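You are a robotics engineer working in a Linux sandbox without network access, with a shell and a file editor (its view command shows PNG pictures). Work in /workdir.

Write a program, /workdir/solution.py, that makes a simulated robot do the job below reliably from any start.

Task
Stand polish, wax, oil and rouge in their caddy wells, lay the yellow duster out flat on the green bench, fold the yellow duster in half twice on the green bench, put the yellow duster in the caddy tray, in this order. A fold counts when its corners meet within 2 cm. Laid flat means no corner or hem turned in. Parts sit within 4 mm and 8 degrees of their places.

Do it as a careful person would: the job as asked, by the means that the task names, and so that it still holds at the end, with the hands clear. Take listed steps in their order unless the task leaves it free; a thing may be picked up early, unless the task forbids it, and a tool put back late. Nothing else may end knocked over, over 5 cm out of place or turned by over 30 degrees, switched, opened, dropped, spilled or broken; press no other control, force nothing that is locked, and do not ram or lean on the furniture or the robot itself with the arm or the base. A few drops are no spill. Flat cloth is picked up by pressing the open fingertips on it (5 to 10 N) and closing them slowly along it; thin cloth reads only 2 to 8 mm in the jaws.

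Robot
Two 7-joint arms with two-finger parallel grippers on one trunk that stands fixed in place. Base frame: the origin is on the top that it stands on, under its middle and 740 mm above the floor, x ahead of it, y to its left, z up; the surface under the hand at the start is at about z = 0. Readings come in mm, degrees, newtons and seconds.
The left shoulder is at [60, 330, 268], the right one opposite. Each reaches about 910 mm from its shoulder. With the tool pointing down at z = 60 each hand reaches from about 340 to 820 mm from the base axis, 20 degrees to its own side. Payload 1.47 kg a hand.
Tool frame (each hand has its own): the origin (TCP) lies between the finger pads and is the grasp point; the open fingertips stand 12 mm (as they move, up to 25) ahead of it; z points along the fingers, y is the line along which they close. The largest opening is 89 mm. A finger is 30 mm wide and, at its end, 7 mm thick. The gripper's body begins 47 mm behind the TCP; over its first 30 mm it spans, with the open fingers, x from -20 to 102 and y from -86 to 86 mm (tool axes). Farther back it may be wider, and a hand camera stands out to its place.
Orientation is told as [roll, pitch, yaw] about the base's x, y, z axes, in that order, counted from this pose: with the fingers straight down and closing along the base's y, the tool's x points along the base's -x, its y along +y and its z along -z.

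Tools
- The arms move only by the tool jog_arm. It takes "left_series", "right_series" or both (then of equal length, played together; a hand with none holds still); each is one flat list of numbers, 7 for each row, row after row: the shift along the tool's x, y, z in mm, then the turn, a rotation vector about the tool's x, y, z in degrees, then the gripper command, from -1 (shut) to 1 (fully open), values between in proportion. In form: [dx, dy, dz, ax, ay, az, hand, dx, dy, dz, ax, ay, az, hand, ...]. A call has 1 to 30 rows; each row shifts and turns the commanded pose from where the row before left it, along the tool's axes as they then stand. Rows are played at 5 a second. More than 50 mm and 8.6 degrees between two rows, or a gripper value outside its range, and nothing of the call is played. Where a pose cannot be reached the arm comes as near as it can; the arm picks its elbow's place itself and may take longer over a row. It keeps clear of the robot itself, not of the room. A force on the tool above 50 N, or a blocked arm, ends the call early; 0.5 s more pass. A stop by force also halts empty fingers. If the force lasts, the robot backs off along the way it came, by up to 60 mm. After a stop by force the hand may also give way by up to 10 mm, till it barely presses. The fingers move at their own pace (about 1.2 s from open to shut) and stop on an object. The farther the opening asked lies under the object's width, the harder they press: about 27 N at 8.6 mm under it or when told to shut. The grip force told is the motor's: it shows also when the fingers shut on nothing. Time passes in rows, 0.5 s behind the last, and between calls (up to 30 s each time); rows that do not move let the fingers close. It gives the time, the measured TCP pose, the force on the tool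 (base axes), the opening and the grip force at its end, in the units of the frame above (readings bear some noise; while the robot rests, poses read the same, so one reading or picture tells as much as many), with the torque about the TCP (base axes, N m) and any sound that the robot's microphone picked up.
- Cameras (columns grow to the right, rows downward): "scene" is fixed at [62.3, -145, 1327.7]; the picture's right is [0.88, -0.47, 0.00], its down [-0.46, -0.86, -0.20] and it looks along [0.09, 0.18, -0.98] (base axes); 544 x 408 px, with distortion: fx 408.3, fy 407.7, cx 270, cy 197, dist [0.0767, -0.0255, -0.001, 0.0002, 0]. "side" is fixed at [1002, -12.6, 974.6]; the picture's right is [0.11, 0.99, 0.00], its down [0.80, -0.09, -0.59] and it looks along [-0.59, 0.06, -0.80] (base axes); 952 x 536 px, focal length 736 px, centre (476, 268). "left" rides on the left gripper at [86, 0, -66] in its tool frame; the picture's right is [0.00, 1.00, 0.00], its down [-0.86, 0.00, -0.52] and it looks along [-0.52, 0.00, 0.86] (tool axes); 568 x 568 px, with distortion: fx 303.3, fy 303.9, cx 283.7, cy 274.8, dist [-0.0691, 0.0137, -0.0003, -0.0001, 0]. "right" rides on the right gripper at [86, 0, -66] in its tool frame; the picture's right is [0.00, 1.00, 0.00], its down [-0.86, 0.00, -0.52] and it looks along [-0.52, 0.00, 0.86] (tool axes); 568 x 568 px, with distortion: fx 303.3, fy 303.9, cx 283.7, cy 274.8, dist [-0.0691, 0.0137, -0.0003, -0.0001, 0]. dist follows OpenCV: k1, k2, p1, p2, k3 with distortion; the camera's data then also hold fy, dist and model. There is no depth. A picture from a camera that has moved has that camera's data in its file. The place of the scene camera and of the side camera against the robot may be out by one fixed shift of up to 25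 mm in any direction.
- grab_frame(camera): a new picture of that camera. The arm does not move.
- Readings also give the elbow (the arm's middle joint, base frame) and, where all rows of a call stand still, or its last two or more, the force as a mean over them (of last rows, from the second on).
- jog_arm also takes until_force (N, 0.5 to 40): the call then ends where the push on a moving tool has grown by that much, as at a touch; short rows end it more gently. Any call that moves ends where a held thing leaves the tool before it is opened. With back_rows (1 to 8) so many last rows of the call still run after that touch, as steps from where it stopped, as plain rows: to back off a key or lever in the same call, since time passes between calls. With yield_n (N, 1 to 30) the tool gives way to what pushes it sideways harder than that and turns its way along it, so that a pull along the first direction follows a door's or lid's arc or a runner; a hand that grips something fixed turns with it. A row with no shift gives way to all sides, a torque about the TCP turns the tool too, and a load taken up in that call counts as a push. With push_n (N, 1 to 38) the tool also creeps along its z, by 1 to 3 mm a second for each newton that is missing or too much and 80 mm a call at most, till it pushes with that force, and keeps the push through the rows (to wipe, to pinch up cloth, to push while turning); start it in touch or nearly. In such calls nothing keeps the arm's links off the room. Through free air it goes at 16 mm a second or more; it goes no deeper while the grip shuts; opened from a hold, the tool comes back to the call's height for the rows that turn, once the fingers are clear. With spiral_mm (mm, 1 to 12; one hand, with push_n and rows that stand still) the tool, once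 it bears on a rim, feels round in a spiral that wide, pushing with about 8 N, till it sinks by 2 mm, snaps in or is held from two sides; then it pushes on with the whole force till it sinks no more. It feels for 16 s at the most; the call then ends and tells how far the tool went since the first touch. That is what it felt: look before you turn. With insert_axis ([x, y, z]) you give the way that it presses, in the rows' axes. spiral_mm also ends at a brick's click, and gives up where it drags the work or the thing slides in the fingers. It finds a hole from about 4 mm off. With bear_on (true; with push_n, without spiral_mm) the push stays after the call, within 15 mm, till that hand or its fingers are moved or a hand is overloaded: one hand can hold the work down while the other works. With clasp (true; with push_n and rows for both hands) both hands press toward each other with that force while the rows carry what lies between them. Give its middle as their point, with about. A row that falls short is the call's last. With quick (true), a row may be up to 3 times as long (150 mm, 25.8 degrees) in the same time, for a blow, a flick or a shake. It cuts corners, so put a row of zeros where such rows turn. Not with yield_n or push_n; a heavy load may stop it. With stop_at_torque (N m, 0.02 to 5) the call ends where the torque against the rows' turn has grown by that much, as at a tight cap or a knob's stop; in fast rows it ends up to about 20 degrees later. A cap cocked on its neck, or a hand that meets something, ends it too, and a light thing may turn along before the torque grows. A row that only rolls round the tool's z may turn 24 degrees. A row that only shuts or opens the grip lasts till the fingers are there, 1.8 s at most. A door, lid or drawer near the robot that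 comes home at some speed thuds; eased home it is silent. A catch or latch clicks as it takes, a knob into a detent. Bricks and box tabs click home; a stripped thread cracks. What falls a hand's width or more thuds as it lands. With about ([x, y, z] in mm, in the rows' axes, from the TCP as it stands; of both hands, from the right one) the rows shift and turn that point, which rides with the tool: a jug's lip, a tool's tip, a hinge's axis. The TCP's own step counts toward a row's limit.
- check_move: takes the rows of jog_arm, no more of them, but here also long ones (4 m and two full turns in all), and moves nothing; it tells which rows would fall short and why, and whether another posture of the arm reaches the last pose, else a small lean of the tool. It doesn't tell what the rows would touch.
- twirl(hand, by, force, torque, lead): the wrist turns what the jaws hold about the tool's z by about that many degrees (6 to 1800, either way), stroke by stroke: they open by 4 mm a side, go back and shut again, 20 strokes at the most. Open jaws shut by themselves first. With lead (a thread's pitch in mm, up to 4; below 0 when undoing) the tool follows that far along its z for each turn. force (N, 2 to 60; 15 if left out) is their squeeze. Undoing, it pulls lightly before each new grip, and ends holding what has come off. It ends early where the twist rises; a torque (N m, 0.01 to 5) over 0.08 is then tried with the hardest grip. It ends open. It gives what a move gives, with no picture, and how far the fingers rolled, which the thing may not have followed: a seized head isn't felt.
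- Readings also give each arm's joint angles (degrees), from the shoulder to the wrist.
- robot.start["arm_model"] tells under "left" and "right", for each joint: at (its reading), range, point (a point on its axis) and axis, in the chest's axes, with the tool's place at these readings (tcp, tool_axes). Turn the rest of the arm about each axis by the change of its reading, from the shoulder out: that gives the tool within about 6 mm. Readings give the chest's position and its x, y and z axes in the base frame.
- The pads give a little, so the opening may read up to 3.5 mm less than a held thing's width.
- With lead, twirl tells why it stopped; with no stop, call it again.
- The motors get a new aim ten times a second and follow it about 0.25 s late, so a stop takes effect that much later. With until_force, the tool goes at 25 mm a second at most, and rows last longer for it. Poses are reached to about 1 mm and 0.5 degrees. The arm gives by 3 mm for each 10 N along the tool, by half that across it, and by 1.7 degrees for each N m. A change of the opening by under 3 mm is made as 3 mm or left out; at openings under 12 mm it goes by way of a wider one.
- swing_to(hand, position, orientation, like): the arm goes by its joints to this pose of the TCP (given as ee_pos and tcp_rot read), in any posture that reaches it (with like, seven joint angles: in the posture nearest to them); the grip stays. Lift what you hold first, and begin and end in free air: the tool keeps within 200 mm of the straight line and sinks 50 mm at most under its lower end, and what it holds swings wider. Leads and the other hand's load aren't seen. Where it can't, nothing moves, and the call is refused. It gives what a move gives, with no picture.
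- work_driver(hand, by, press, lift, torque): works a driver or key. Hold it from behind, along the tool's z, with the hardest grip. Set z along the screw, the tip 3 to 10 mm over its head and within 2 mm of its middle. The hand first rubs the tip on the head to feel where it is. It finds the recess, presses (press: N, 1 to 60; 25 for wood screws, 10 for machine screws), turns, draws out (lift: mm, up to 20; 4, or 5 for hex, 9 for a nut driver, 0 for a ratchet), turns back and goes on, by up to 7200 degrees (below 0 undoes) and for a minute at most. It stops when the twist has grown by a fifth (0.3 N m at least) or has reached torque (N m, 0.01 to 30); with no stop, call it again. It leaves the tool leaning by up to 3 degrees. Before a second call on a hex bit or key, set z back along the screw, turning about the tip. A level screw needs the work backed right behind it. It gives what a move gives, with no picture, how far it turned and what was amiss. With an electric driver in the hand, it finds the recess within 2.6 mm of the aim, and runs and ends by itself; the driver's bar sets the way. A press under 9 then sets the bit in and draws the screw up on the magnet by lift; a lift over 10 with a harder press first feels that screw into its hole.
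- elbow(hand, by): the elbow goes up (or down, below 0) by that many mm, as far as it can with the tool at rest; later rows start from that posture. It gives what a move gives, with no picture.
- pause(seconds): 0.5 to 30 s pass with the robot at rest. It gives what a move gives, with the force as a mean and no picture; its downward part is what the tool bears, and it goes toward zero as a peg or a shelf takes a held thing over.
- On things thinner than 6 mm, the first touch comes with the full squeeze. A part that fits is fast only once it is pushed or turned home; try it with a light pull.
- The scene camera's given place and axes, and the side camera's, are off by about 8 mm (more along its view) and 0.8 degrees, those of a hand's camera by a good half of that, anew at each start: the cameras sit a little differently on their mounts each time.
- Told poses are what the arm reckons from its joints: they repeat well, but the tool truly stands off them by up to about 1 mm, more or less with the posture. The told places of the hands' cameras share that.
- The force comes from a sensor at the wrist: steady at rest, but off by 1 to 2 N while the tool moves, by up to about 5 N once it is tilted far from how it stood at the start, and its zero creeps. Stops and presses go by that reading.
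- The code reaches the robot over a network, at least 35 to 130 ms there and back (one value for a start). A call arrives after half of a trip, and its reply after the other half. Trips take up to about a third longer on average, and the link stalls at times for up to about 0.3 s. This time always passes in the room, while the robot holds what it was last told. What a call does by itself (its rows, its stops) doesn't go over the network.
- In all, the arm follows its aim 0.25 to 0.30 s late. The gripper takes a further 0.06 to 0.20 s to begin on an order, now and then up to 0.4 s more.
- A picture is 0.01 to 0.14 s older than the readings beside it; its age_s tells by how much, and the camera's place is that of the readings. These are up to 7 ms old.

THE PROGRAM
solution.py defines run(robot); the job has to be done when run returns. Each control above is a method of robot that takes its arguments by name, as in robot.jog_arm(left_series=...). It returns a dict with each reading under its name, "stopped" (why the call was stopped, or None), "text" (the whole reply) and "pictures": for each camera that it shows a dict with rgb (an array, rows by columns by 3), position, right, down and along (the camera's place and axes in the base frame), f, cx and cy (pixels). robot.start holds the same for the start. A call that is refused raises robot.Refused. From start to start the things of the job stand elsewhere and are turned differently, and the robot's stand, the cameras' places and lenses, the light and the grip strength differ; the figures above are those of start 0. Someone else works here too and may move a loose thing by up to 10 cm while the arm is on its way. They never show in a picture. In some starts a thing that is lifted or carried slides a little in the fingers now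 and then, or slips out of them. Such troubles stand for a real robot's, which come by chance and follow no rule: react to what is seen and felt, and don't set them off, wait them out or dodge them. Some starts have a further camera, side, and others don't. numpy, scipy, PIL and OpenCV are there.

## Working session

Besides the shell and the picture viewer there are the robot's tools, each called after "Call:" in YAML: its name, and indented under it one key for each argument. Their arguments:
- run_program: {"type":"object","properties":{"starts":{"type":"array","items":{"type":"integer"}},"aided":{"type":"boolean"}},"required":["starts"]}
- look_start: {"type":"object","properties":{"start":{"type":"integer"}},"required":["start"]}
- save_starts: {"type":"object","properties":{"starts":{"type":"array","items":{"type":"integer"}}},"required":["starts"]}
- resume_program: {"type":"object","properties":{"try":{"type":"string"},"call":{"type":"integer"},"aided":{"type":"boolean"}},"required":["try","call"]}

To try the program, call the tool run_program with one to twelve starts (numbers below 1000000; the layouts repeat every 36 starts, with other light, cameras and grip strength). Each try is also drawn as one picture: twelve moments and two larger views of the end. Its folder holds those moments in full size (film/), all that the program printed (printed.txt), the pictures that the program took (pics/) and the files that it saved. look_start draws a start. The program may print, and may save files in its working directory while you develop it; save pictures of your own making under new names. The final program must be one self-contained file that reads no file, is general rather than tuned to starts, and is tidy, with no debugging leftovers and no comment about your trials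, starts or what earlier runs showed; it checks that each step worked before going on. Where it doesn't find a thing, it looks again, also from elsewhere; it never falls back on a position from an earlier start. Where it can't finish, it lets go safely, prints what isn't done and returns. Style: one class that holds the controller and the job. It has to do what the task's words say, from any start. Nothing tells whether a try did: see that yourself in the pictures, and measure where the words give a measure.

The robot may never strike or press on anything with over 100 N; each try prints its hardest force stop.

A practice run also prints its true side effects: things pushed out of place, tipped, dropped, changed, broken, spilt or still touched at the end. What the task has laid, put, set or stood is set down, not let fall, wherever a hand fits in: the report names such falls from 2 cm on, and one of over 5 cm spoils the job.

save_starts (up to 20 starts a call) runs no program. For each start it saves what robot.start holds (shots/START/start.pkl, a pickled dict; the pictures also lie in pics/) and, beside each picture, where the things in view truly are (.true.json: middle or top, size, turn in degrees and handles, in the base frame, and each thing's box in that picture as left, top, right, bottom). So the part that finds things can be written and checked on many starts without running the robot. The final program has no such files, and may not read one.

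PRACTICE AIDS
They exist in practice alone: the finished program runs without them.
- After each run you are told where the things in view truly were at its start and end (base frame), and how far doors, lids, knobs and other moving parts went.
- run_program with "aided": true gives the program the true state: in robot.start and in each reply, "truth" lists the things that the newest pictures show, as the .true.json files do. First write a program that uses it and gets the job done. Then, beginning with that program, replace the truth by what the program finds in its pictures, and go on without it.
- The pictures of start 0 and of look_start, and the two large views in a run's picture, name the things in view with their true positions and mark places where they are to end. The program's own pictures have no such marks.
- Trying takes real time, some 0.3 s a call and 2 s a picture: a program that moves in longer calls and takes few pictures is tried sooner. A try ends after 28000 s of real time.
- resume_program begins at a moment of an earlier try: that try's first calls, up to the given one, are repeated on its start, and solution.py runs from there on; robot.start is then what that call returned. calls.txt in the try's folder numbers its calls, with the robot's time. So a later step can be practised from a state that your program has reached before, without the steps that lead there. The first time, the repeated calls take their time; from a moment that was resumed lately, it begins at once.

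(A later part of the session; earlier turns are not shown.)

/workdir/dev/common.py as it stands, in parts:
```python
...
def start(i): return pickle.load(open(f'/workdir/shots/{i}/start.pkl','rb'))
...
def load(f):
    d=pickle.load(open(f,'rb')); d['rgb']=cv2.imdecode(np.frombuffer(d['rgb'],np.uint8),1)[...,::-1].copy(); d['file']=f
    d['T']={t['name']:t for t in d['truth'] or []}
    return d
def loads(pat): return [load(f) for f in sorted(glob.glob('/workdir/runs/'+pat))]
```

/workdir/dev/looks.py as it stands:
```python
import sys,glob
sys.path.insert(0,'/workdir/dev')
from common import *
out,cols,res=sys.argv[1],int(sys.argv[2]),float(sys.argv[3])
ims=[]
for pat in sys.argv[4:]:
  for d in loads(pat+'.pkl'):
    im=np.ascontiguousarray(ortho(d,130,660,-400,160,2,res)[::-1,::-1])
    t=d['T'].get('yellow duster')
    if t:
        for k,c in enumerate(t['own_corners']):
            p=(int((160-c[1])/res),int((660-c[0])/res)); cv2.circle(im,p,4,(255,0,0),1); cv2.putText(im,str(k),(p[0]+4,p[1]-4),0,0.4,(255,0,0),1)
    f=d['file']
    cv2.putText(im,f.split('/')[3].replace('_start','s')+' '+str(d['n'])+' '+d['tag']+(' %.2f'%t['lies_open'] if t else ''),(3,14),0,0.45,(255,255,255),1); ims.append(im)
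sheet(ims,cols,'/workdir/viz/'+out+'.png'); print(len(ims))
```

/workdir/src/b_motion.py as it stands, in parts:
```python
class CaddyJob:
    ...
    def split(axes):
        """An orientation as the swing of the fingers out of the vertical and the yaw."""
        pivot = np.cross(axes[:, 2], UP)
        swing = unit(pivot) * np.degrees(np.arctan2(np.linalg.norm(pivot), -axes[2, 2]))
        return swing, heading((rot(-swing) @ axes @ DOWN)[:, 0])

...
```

View /workdir/viz/a.png

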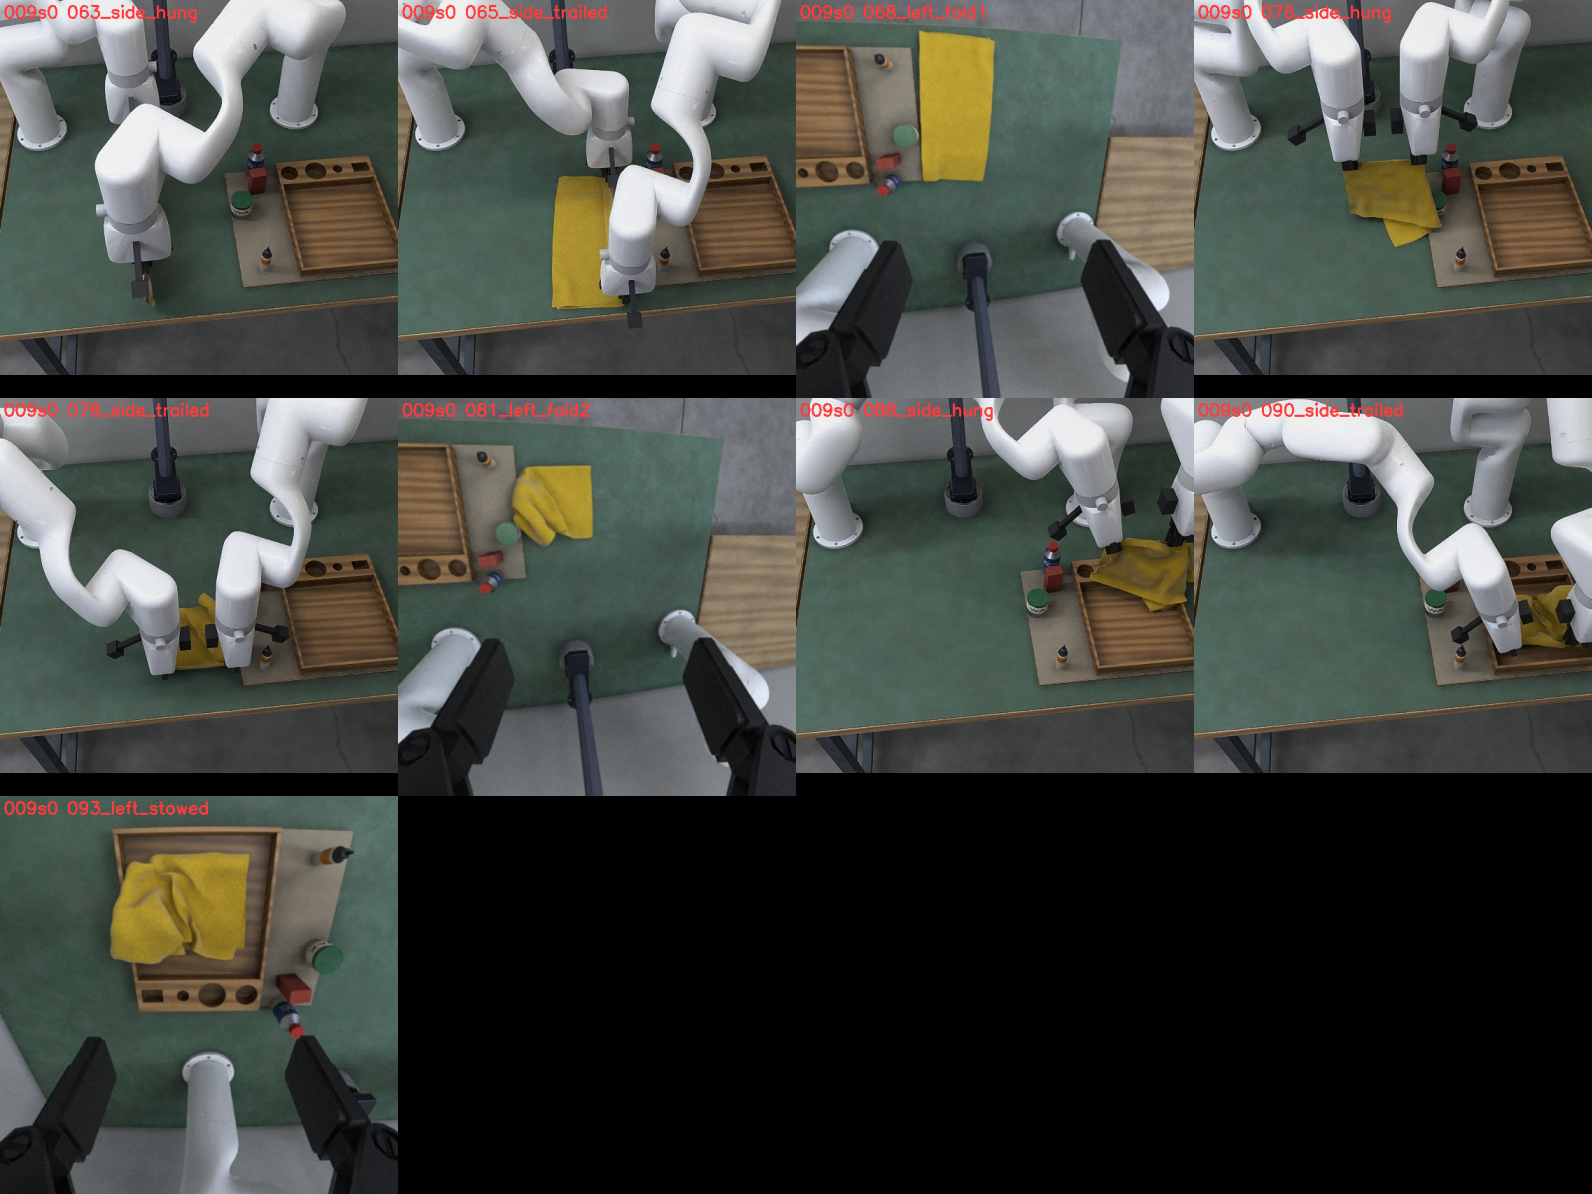

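View /workdir/viz/b.png

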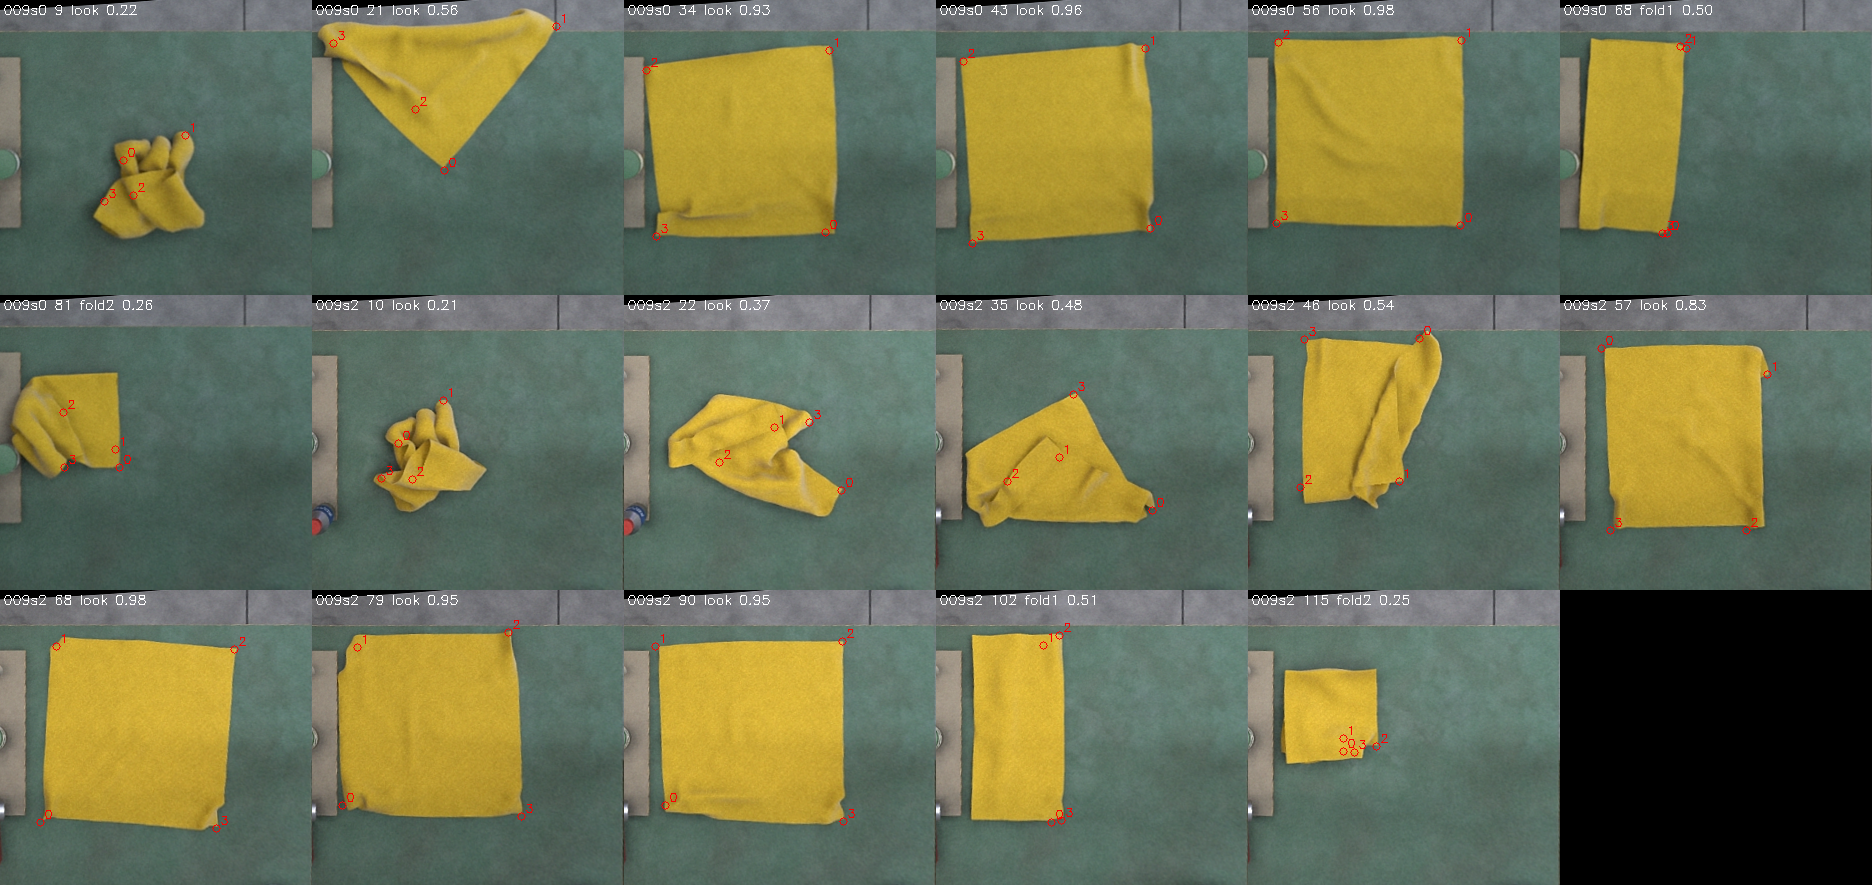

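```bash
cd /workdir; for s in 0 2 10 15 17 18 21 25; do echo "=== $s"; grep -E "pinched" runs/009_start$s/log.txt | tail -3| cut -c1-200; done; python3 dev/looks.py b 8 2.3 '009_start1[05]/p*left_[lf]*' '009_start17/p*left_[lf]*' '009_start18/p*left_[lf]*';  python3 dev/looks.py c 8 2.3 '009_start2[157]/p*left_[lf]*' '009_start3*/p*left_[lf]*'
```

```text
=== 0
[60 135s 461r] pinched [['left', [576.0, -59.0, 26.6], [0.5, 1.6, 8.7], 2.7], ['right', [265.6, -56.5, 26.2], [0.3, -1.1, 6.6], 2.7]]
[73 167s 570r] pinched [['left', [412.8, 100.1, 27.2], [-0.4, 0.9, 8.1], 7.7], ['right', [406.5, -37.1, 27.2], [-0.6, -0.3, 8.2], 2.7]]
[85 195s 688r] pinched [['left', [484.6, 90.5, 29.1], [-0.3, -1.6, 8.2], 2.7], ['right', [493.4, -39.6, 27.3], [0.3, -0.1, 8.0], 7.1]]
=== 2
[94 234s 771r] pinched [['left', [557.0, -66.8, 26.1], [-0.6, 1.9, 8.1], 2.4], ['right', [260.0, -64.3, 26.4], [-1.6, -0.2, 6.2], 2.8]]
[107 268s 865r] pinched [['left', [414.1, 91.3, 26.4], [-0.7, 0.1, 7.7], 3.6], ['right', [413.4, -50.2, 27.6], [-1.0, 0.0, 8.2], 4.4]]
[120 294s 967r] pinched [['left', [489.0, 93.9, 27.7], [1.9, 0.1, 7.4], 3.6], ['right', [487.7, -56.5, 28.8], [-2.4, 0.5, 8.0], 11.2]]
=== 10
[69 171s 585r] pinched [['left', [559.1, -46.9, 27.1], [0.9, 1.1, 7.9], 2.9], ['right', [252.9, -78.8, 26.5], [-0.1, 1.1, 4.6], 2.9]]
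[81 202s 687r] pinched [['left', [415.2, 88.7, 26.3], [0.1, 0.3, 9.7], 2.4], ['right', [396.4, -51.3, 25.8], [0.7, 0.8, 6.4], 2.9]]
[94 234s 815r] pinched [['left', [485.8, 72.6, 28.6], [0.8, 0.0, 7.9], 4.8], ['right', [483.5, -65.3, 26.7], [-0.4, 0.4, 7.9], 6.4]]
=== 15
[79 187s 647r] pinched [['left', [556.3, 16.1, 26.8], [-0.1, 0.8, 8.2], 3.3], ['right', [488.3, -228.4, 28.1], [-0.4, -0.5, 10.2], 4.8]]
[92 222s 764r] pinched [['left', [573.8, -68.1, 26.7], [-0.6, -0.7, 8.8], 3.0], ['right', [307.7, -102.1, 26.2], [0.5, -1.0, 5.6], 2.2]]
[104 247s 848r] pinched [['left', [408.5, 91.4, 32.1], [-1.0, -0.1, 7.9], 0.7], ['right', [405.7, -45.6, 27.3], [0.7, -0.6, 7.6], 4.4]]
=== 17
[102 226s 760r] pinched [['left', [256.4, 47.5, 26.3], [0.2, -0.9, 6.0], 3.1], ['right', [259.7, -188.7, 26.8], [1.3, 0.7, 1.5], 3.1]]
[114 257s 851r] pinched [['left', [556.8, -58.8, 25.7], [-0.6, 1.3, 7.3], 3.1], ['right', [248.8, -71.3, 26.6], [-0.1, -2.4, 9.5], 2.8]]
[126 288s 955r] pinched [['left', [419.5, 95.5, 26.5], [-1.4, -0.6, 6.4], 2.8], ['right', [419.2, -33.0, 27.5], [0.1, -0.2, 8.0], 3.1]]
=== 18
[110 251s 769r] pinched [['left', [574.0, -67.8, 26.3], [0.9, -0.4, 7.3], 2.8], ['right', [282.4, -53.4, 27.1], [-1.1, 0.1, 9.9], 4.0]]
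[123 278s 870r] pinched [['left', [410.6, 97.0, 27.3], [1.7, -1.9, 7.8], 8.0], ['right', [422.2, -49.6, 27.3], [-0.2, -0.1, 8.1], 4.0]]
[136 306s 986r] pinched [['left', [510.7, 100.9, 32.1], [-0.5, -0.6, 7.1], 3.6], ['right', [519.2, -48.6, 27.7], [-1.3, 0.2, 8.0], 6.0]]
=== 21
[88 210s 691r] pinched [['left', [554.3, -73.3, 26.0], [-0.1, 0.1, 8.4], 3.2], ['right', [252.8, -48.8, 26.5], [0.3, -1.3, 7.3], 2.9]]
[100 240s 784r] pinched [['left', [423.2, 80.8, 26.6], [-0.2, 0.4, 9.2], 4.0], ['right', [429.5, -50.5, 27.1], [0.8, 0.4, 6.9], 3.2]]
[113 271s 893r] pinched [['left', [495.5, 87.4, 29.0], [0.5, -0.2, 8.4], 3.6], ['right', [497.0, -47.4, 28.4], [-1.4, -1.1, 8.8], 3.2]]
=== 25
[144 335s 1036r] pinched [['left', [545.9, 77.5, 26.7], [-1.3, -0.1, 7.7], 2.8], ['right', [298.7, 92.2, 28.8], [3.6, 1.6, 8.8], 3.8]]
[155 369s 1141r] pinched [['left', [571.5, -61.2, 26.6], [-0.1, 0.7, 7.4], 2.8], ['right', [258.9, -60.2, 26.0], [-0.2, -1.7, 7.4], 2.8]]
[167 400s 1259r] pinched [['left', [419.0, 97.3, 26.9], [-0.3, 0.5, 9.0], 2.1], ['right', [416.0, -42.3, 27.7], [0.7, 0.1, 7.1], 8.8]]
43
55
```

View /workdir/viz/b.png

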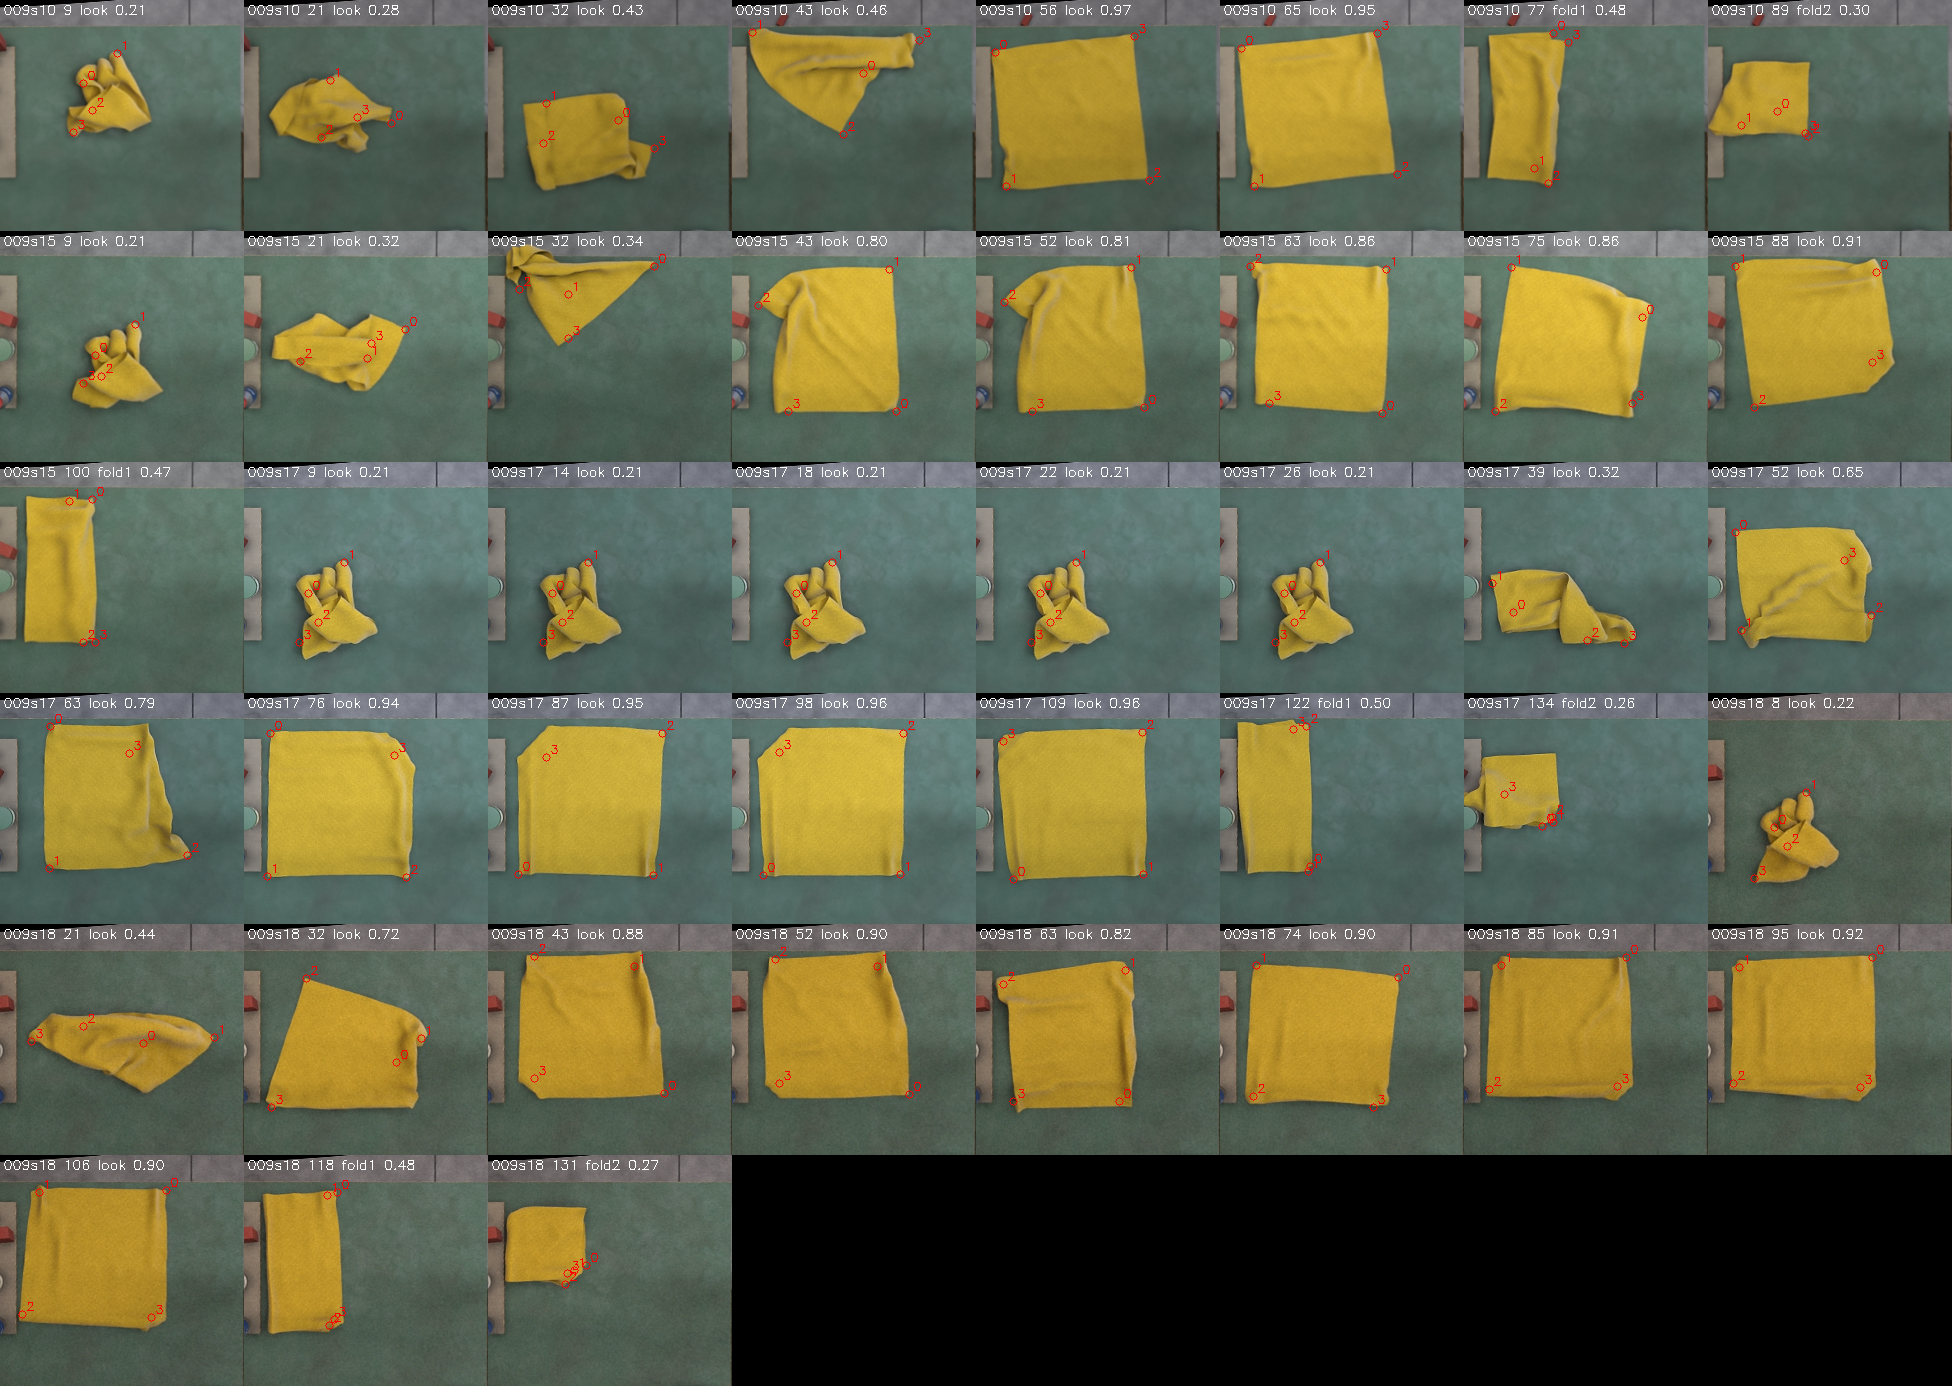

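View /workdir/viz/c.png

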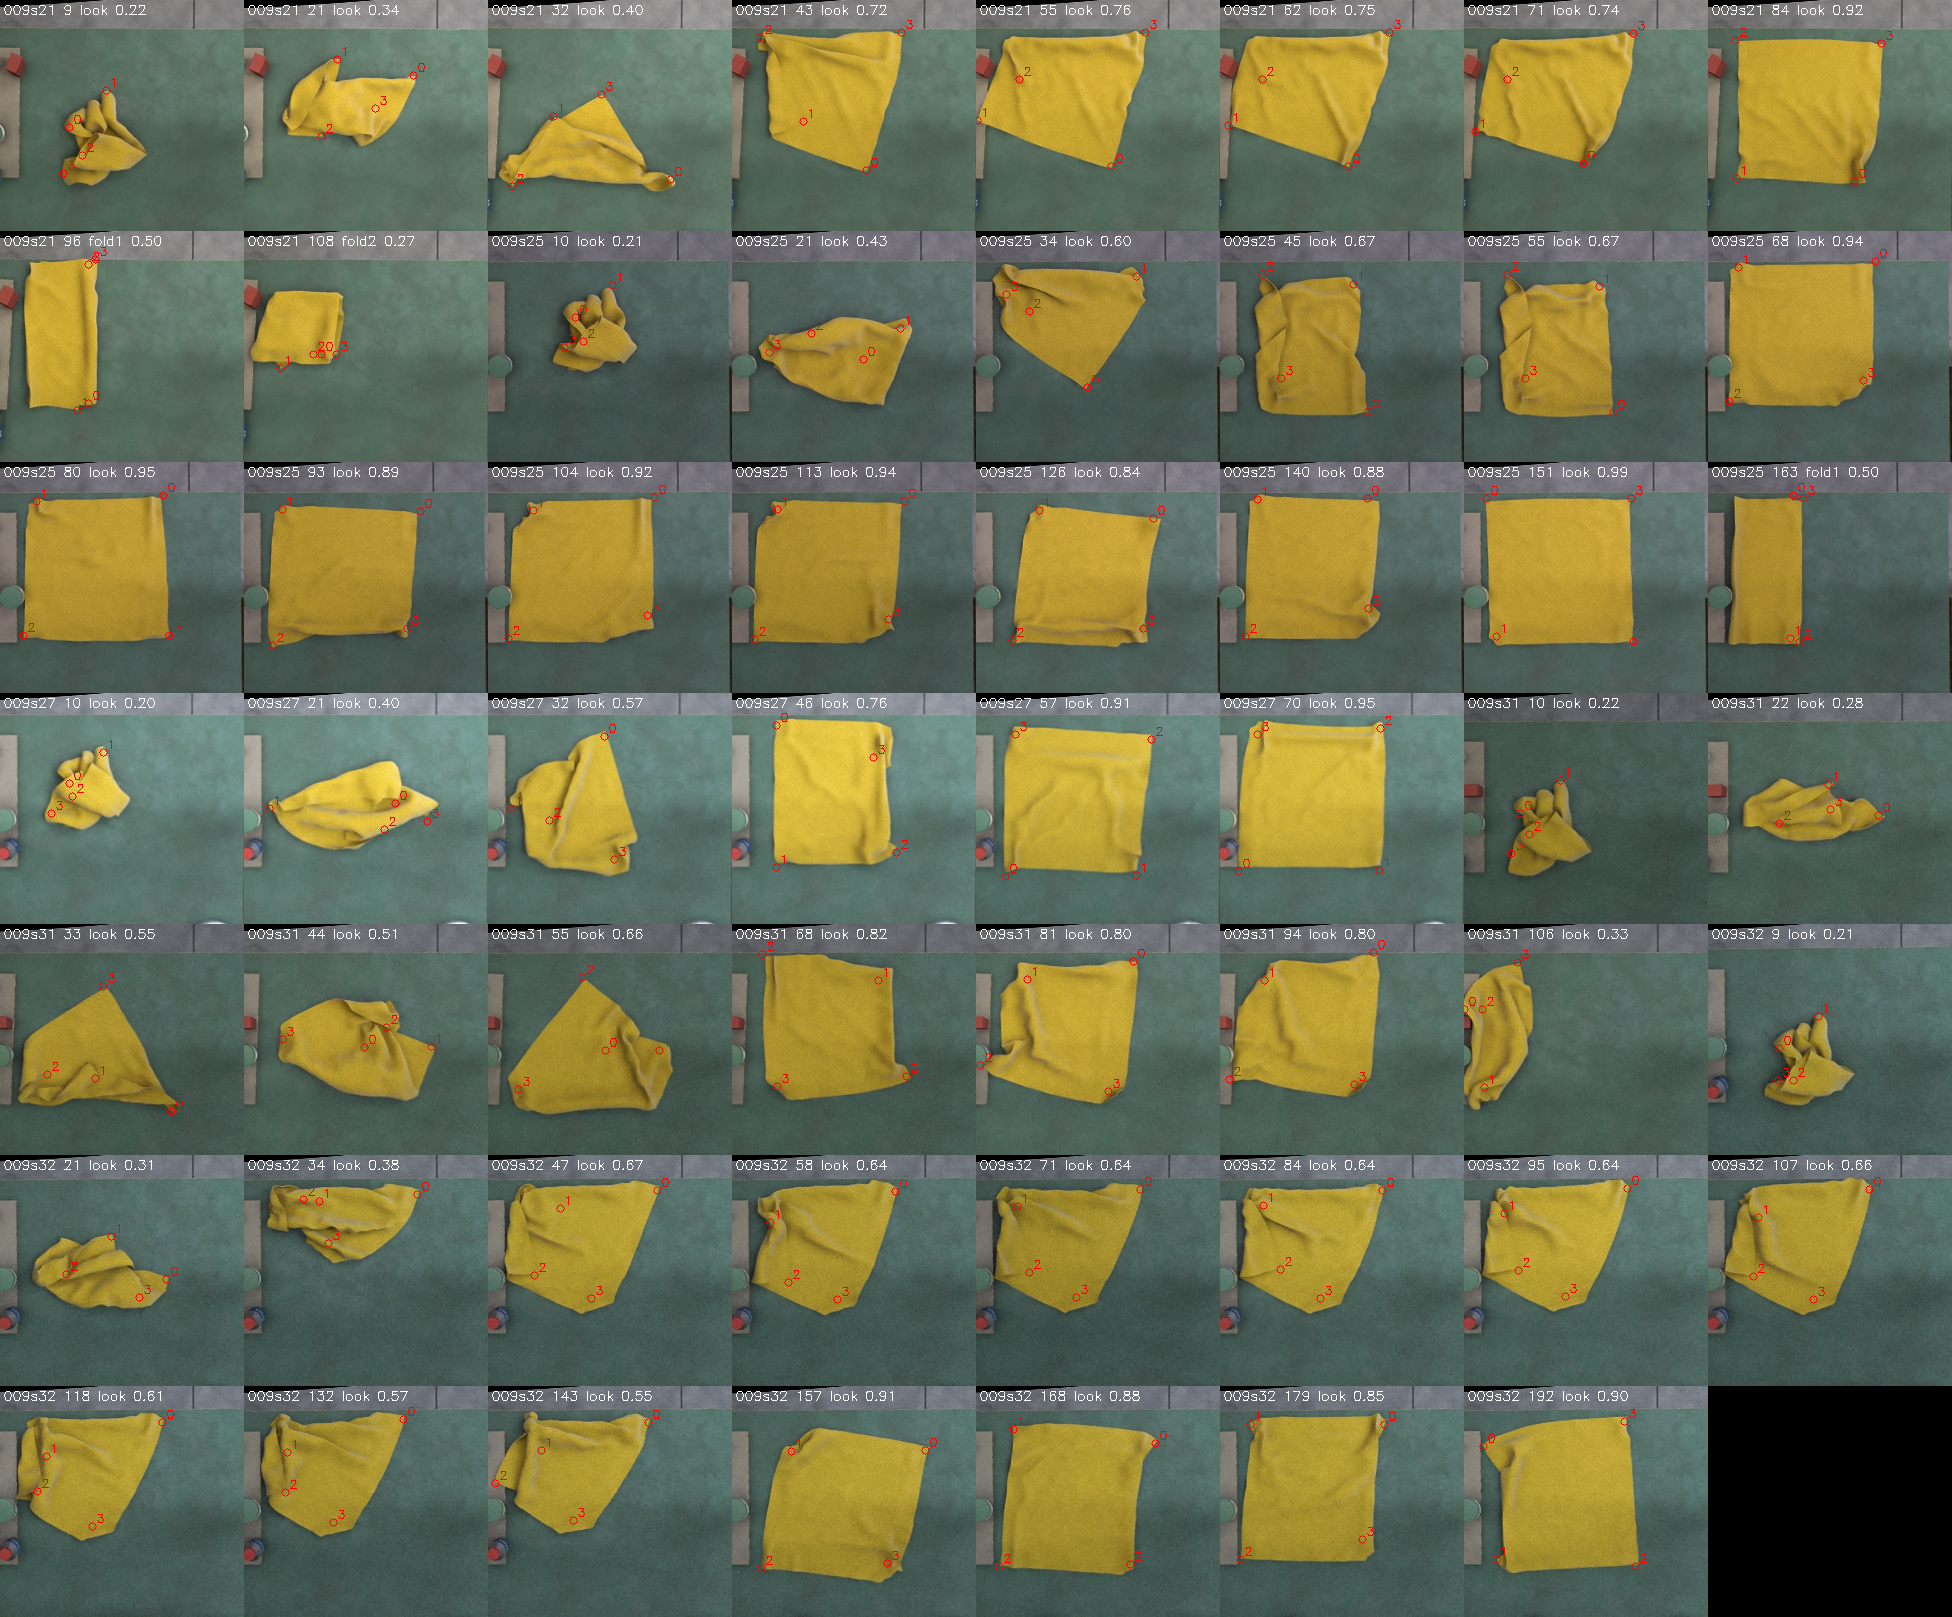

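```bash
cd /workdir; for s in 17 23 27 31 21; do echo "=== $s"; grep -B2 -E "HITCH|FAILED" runs/009_start$s/log.txt | grep -v "flat?" | sed -e 's/tips .* worth/worth/' | cut -c1-260 | head -12; done; sed -n '10,14p' runs/009_start23/moves.txt | cut -c1-420; tail -3 runs/009_start27/moves.txt | cut -c1-420;  tail -3 runs/009_start31/moves.txt | cut -c1-420; grep -h HITCH runs/009*/log.txt | cut -d']' -f2 | cut -c1-60| sort | uniq -c
```

```text
=== 17
[10 18s 28r] worth 1.3 {'left': [[402.9, 0.6], 53.4], 'right': [[234.3, 9.6], 95.9]}
[11 21s 32r] ELBOW right [-129.0, -272.8, 490.9] [273.6, -159.4, 174.6]
[11 21s 32r] HITCH stopped in row 14 (right hand): the arm was blocked (upper arm on something outside); the commanded pose is now the measured one
--
[14 27s 41r] worth 1.5 {'left': [[402.1, 1.7], 53.8], 'right': [[233.8, 9.5], 96.7]}
[15 30s 45r] ELBOW right [-129.0, -276.0, 491.0] [274.5, -161.3, 177.9]
[15 30s 45r] HITCH stopped in row 13 (right hand): the arm was blocked (upper arm on something outside); the commanded pose is now the measured one
--
[18 36s 53r] worth 1.5 {'left': [[402.7, 0.6], 53.3], 'right': [[234.1, 9.9], 95.6]}
[19 39s 56r] ELBOW right [-128.0, -275.0, 491.9] [272.0, -155.2, 174.7]
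[19 39s 56r] HITCH stopped in row 14 (right hand): the arm was blocked (upper arm on something outside); the commanded pose is now the measured one
--
=== 23
[10 18s 26r] worth 1.6 {'left': [[436.5, -16.5], 49.2], 'right': [[261.2, 33.0], 99.2]}
[14 28s 54r] pinched [['left', [426.3, -15.5, 28.6], [-0.7, 0.4, 7.0], 3.3], ['right', [273.8, 31.4, 28.4], [1.2, 1.7, 8.1], 11.7]]
[16 31s 67r] HITCH the left hand fell short
[20 38s 93r] FAILED stopped in row 1 (left hand): the arm was blocked (arm near the other arm); the commanded pose is now the measured one
=== 27
[70 170s 575r] worth 3.8 {'left': [[265.4, 92.7], 179.1], 'right': [[262.5, -177.9], 186.5]}
[71 173s 579r] HITCH the left hand fell short
[72 177s 585r] ELBOW right [-126.1, -286.9, 496.0] [272.3, -171.2, 160.7]
[72 177s 585r] FAILED the left hand fell short
=== 31
[106 272s 890r] worth 1.5 {'left': [[450.6, 158.4], 125.1], 'right': [[261.0, 142.1], 118.9]}
[107 277s 901r] HITCH the left hand fell short
[108 294s 976r] FAILED the left hand fell short
=== 21
[55 134s 484r] worth 4.1 {'left': [[383.2, 134.4], 158.5], 'right': [[289.5, -128.3], 166.9]}
[59 143s 506r] HITCH stopped in row 4 (left hand): the force on the tool passed its limit at 50 N (the readings are from after the stop); the commanded pose is now the measured one
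--
[62 150s 520r] worth 2.6 {'left': [[372.9, 112.3], 160.2], 'right': [[294.5, -116.3], 157.9]}
[66 160s 547r] pinched [['left', [370.7, 100.3, 26.3], [-0.7, 0.6, 7.7], 0.0], ['right', [299.5, -104.4, 26.4], [0.1, -0.9, 8.1], 3.2]]
[67 161s 551r] HITCH stopped in row 1 (left hand): the held thing left the tool; the commanded pose is now the measured one
14 28.4 jog_arm None ([426.3, -15.5, 28.6], [56.0, 25.1, -12.8, 120.8, 9.7, 35.1, -94.7], [165.1, 195.0, 511.9], 3.3, [-0.7, 0.4, 7.0]) ([273.8, 31.4, 28.4], [-50.1, -35.7, 111.9, 136.0, 53.4, 42.2, 102.5], [-23.2, -155.0, 494.8], 11.7, [1.2, 1.7, 8.1])
15 29.4 jog_arm None ([425.7, -13.9, 54.3], [56.4, 21.6, -13.4, 120.7, 7.9, 38.6, -93.4], [155.8, 208.1, 521.9], 2.7, [-0.2, 0.1, -0.1]) ([272.3, 29.3, 54.0], [-44.8, -33.5, 105.0, 136.4, 48.6, 45.4, 105.4], [-27.1, -172.0, 505.1], 11.1, [0.5, -0.3, -0.5])
16 31.0 jog_arm None ([428.4, -9.7, 72.1], [89.7, 28.0, -49.5, 119.6, 30.0, 45.3, -94.8], [100.9, 163.0, 510.8], 2.7, [-0.2, 0.0, -0.2]) ([274.9, 21.6, 66.1], [-41.6, -32.5, 100.6, 137.4, 46.8, 46.4, 106.9], [-28.9, -182.1, 510.1], 11.1, [-0.1, -0.1, -0.1])
17 32.8 jog_arm None ([428.1, -10.2, 44.5], [86.8, 31.1, -45.7, 119.7, 33.1, 42.3, -96.8], [108.0, 150.1, 500.0], 2.7, [0.0, 0.1, 0.1]) ([275.0, 21.6, 66.0], [-41.7, -32.5, 100.6, 137.4, 46.8, 46.4, 106.8], [-29.0, -180.9, 510.0], 11.1, [0.0, -0.1, -0.2])
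18 34.4 jog_arm None ([428.3, -10.3, 44.9], [86.8, 31.0, -45.7, 119.8, 33.1, 42.3, -96.8], [108.0, 150.1, 500.0], 2.7, [-0.1, 0.1, 0.1]) ([274.5, 20.8, 45.4], [-45.9, -33.8, 106.2, 137.6, 50.2, 44.0, 104.8], [-25.9, -168.9, 502.9], 11.1, [0.0, -0.2, -0.1])
69 169.6 jog_arm None ([330.0, 20.7, 478.3], [45.3, -20.3, 3.8, 100.3, -1.2, 84.6, 49.9], [20.9, 365.1, 560.9], 88.4, [0.3, -0.3, 0.6]) ([329.7, -470.2, 259.2], [-33.6, -34.3, 4.9, 142.4, 3.1, 71.9, -30.5], [-39.1, -258.9, 540.0], 88.7, [0.0, 0.3, 0.0])
71 173.1 jog_arm None ([268.4, 87.4, 55.8], [44.0, -8.6, 6.6, 160.2, -3.6, 27.3, 53.3], [60.9, 320.1, 566.0], 44.4, [-8.0, 1.5, 32.2]) ([262.2, -178.0, 41.9], [-6.4, -26.3, 54.8, 169.9, 41.1, 33.2, 2.8], [-36.9, -276.0, 544.0], 44.4, [0.1, 0.3, 0.1])
72 176.9 jog_arm None ([269.4, 92.7, 146.6], [45.9, -24.0, 2.5, 154.5, 1.7, 49.2, 46.3], [9.0, 380.0, 556.8], 54.4, [-0.2, -0.1, 0.1]) ([272.3, -171.2, 160.7], [-3.2, -47.6, 38.8, 159.7, 30.7, 64.3, 4.4], [-126.1, -286.9, 496.0], 54.4, [0.1, 0.5, -0.1])
105 271.6 jog_arm None ([329.1, 20.3, 478.5], [57.7, -20.3, -5.1, 100.3, -5.1, 84.8, 53.6], [36.1, 376.9, 561.1], 88.8, [0.3, 0.2, 0.1]) ([331.8, -470.4, 258.1], [-38.6, -34.0, 9.2, 142.0, 5.5, 72.1, -33.1], [-29.1, -248.1, 540.0], 88.8, [0.4, 0.4, -0.7])
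107 276.7 jog_arm None ([458.7, 155.0, 55.3], [55.6, 12.3, -31.2, 136.6, 11.9, 32.5, -40.0], [142.9, 258.0, 545.1], 50.4, [-0.4, -1.1, 26.3]) ([263.4, 142.5, 41.9], [-52.2, -55.6, 109.3, 113.4, 61.9, 61.5, 89.0], [-54.9, -101.0, 418.9], 43.9, [-0.9, 0.1, 2.0])
108 294.0 jog_arm None ([453.3, 157.5, 146.7], [56.7, -1.7, -32.7, 132.9, -1.6, 48.5, -29.8], [103.1, 316.0, 562.1], 54.5, [0.3, 0.1, 0.6]) ([264.0, 142.7, 160.1], [-46.2, -48.0, 95.9, 109.4, 50.4, 72.7, 94.2], [-56.0, -134.0, 459.9], 54.0, [0.4, 0.5, -0.5])
      5  HITCH a hand does not hold the duster
      3  HITCH stopped in row 1 (left hand): the held thing left the
      2  HITCH stopped in row 13 (right hand): the arm was blocked (
      2  HITCH stopped in row 14 (right hand): the arm was blocked (
      1  HITCH stopped in row 4 (left hand): the force on the tool p
      3  HITCH the left hand fell short
```

```bash
cd /workdir; cat > dev/t_elbow.py <<'E'
import glob,re,numpy as np,sys
rows=[]
for f in glob.glob('/workdir/runs/%s*/moves.txt'%sys.argv[1]):
    for l in open(f):
        m=re.findall(r'\((\[.*?\]), (\[.*?\]), (\[.*?\]), ([\d.]+), (\[.*?\])\)',l)
        if len(m)!=2: continue
        for h,x in zip('LR',m):
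            p,j,e=eval(x[0]),eval(x[1]),eval(x[2])
            rows.append((h,p,j,e,f.split('/')[3],l.split()[0]))
rows.sort(key=lambda r:r[3][0])
for r in rows[:28]: print(r[0],np.round(r[1]),np.round(r[2]),np.round(r[3]),r[4],r[5])
E
python3 dev/t_elbow.py 009; python3 -c "
import pickle;d=pickle.load(open('/workdir/shots/0/start.pkl','rb'));import json;print(json.dumps(d['arm_model']['right']))"
```

```text
R [ 274. -159.  175.] [ -7. -49.  42. 156.  32.  68.  65.] [-129. -273.  491.] 009_start17 11
R [ 273. -159.  175.] [ -7. -49.  42. 156.  32.  68.  65.] [-129. -273.  491.] 009_start17 12
R [ 274. -161.  178.] [ -6. -49.  40. 156.  32.  68.  63.] [-129. -276.  491.] 009_start17 15
R [ 274. -161.  178.] [ -6. -49.  40. 156.  32.  68.  63.] [-129. -276.  491.] 009_start17 16
R [ 272. -155.  174.] [ -6. -48.  42. 156.  32.  68.  67.] [-129. -275.  492.] 009_start17 20
R [ 272. -155.  175.] [ -6. -48.  42. 156.  32.  68.  67.] [-128. -275.  492.] 009_start17 19
R [ 272. -171.  161.] [ -3. -48.  39. 160.  31.  64.   4.] [-126. -287.  496.] 009_start27 72
R [ 281. -162.  160.] [-10. -48.  45. 158.  36.  65.  94.] [-125. -260.  490.] 009_start25 53
R [ 274. -161.  175.] [ -0. -46.  37. 157.  27.  66.  67.] [-120. -298.  503.] 009_start17 23
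R [ 274. -161.  175.] [ -0. -46.  37. 157.  27.  66.  67.] [-120. -297.  503.] 009_start17 24
R [ 294. -206.  160.] [ -6. -45.  33. 160.  26.  62.   1.] [-111. -284.  507.] 009_start18 50
R [ 290. -185.  160.] [  0. -42.  32. 160.  24.  60.   6.] [-104. -302.  515.] 009_start25 111
R [258. -70. 195.] [ -1. -40.  48. 146.  31.  67.  25.] [ -99. -287.  516.] 009_start25 157
R [269. -70. 195.] [ -6. -40.  51. 144.  33.  68.  23.] [ -98. -271.  513.] 009_start18 112
R [261. -71. 195.] [ -0. -38.  47. 146.  30.  66.  26.] [ -94. -292.  520.] 009_start10 71
R [266. -70. 195.] [ -0. -37.  47. 145.  29.  65.  27.] [ -88. -291.  524.] 009_start2 96
R [261. -70. 195.] [  4. -36.  43. 146.  27.  64.  29.] [ -82. -304.  528.] 009_start17 116
R [252.  53.  42.] [-41. -49. 102. 132.  63.  56. 101.] [ -80. -142.  452.] 009_start18 64
R [252.  52.  30.] [-42. -50. 104. 132.  65.  55. 100.] [ -79. -137.  448.] 009_start18 65
R [ 330. -470.  260.] [ -2. -37. -20. 142. -13.  73. -15.] [ -78. -343.  532.] 009_start18 3
R [ 331. -470.  260.] [ -2. -37. -21. 142. -13.  73. -15.] [ -78. -344.  532.] 009_start18 5
R [255.  54.  25.] [-43. -50. 106. 132.  66.  54. 100.] [ -78. -134.  445.] 009_start18 66
R [263.  57.  43.] [-43. -51. 102. 131.  64.  57. 110.] [ -77. -134.  445.] 009_start2 58
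R [ 332. -472.  257.] [  2. -37. -24. 142. -14.  73. -14.] [ -77. -355.  531.] 009_start2 103
R [ 349. -330.  293.] [  5. -38.  -4. 139.  -2.  79. -60.] [ -77. -344.  532.] 009_start2 2
R [ 329. -470.  260.] [ -2. -37. -21. 142. -12.  74. -15.] [ -76. -344.  532.] 009_start18 1
R [262.  55.  30.] [-44. -51. 104. 131.  65.  56. 110.] [ -76. -130.  441.] 009_start2 59
R [ 331. -470.  260.] [ -2. -36. -20. 142. -12.  74. -15.] [ -75. -344.  533.] 009_start18 7
{"at": [48.33, -16.0, -10.22, 116.5, -2.86, 79.27, -140.93], "range": [[-175.0, 175.0], [-116.0, 118.0], [-175.0, 175.0], [-3.0, 181.0], [-175.0, 175.0], [-95.0, 178.0], [-175.0, 175.0]], "point": [[60.0, -330.0, 0.0], [60.0, -330.0, 0.0], [6.3, -390.3, 281.7], [46.3, -359.4, 295.9], [321.3, -141.4, 308.2], [321.3, -141.4, 308.2], [380.4, -93.6, 211.2]], "axis": [[0.0, 0.0, 1.0], [-0.747, 0.6648, 0.0], [-0.1833, -0.2059, 0.9613], [-0.6217, 0.7817, 0.0489], [0.7632, 0.6187, -0.1862], [-0.6297, 0.7768, 0.0], [0.0001, 0.0, -1.0]], "slides": [false, false, false, false, false, false, false], "tcp": [380.4, -93.6, 61.4], "tool_axes": [[-1.0, 0.0006, -0.0001], [0.0006, 1.0, 0.0], [0.0001, 0.0, -1.0]]}
```

```bash
cd /workdir; sed -n '50,70p' runs/009_start0/calls.txt | cut -c1-150; grep -E "TRUE look" runs/009_start0/log.txt | tail -1; grep caddy runs/009_start0/log.txt; python3 - <<'E'
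import sys; sys.path[:0]=['/workdir/dev']
from common import *
d=loads('009_start0/p056*')[0]; print(d['mount'].round(3).tolist(), d['caddy'])
E
```

```text
50 107.2 s jog_arm
51 113.4 s jog_arm
52 114.4 s jog_arm
53 116.6 s jog_arm
54 117.8 s jog_arm
55 120.8 s jog_arm
56 120.9 s grab_frame
57 124.6 s jog_arm
58 126.0 s jog_arm
59 127.2 s jog_arm
60 135.0 s jog_arm
61 136.7 s jog_arm
62 138.7 s jog_arm
63 138.7 s grab_frame
64 142.4 s jog_arm
65 142.5 s grab_frame
66 145.9 s jog_arm
67 149.9 s jog_arm
68 150.0 s grab_frame
69 151.4 s swing_to
70 155.4 s jog_arm
[56 121s 417r] TRUE look [[254, -223, 1], [588, -225, 1], [584, 106, 1], [258, 108, 1]] 12.0 98.0
[7 14s 22r] caddy [399.0, 350.6, 0.2] [400.0, 351.0, 0.0] [-0.4, -0.7, 6.9, -0.4, 0.3, -0.1] 0.9
[-0.36, -0.681, 6.943, -0.372, 0.29, -0.084] [3.98966643e+02 3.50588733e+02 1.95312366e-01]
```

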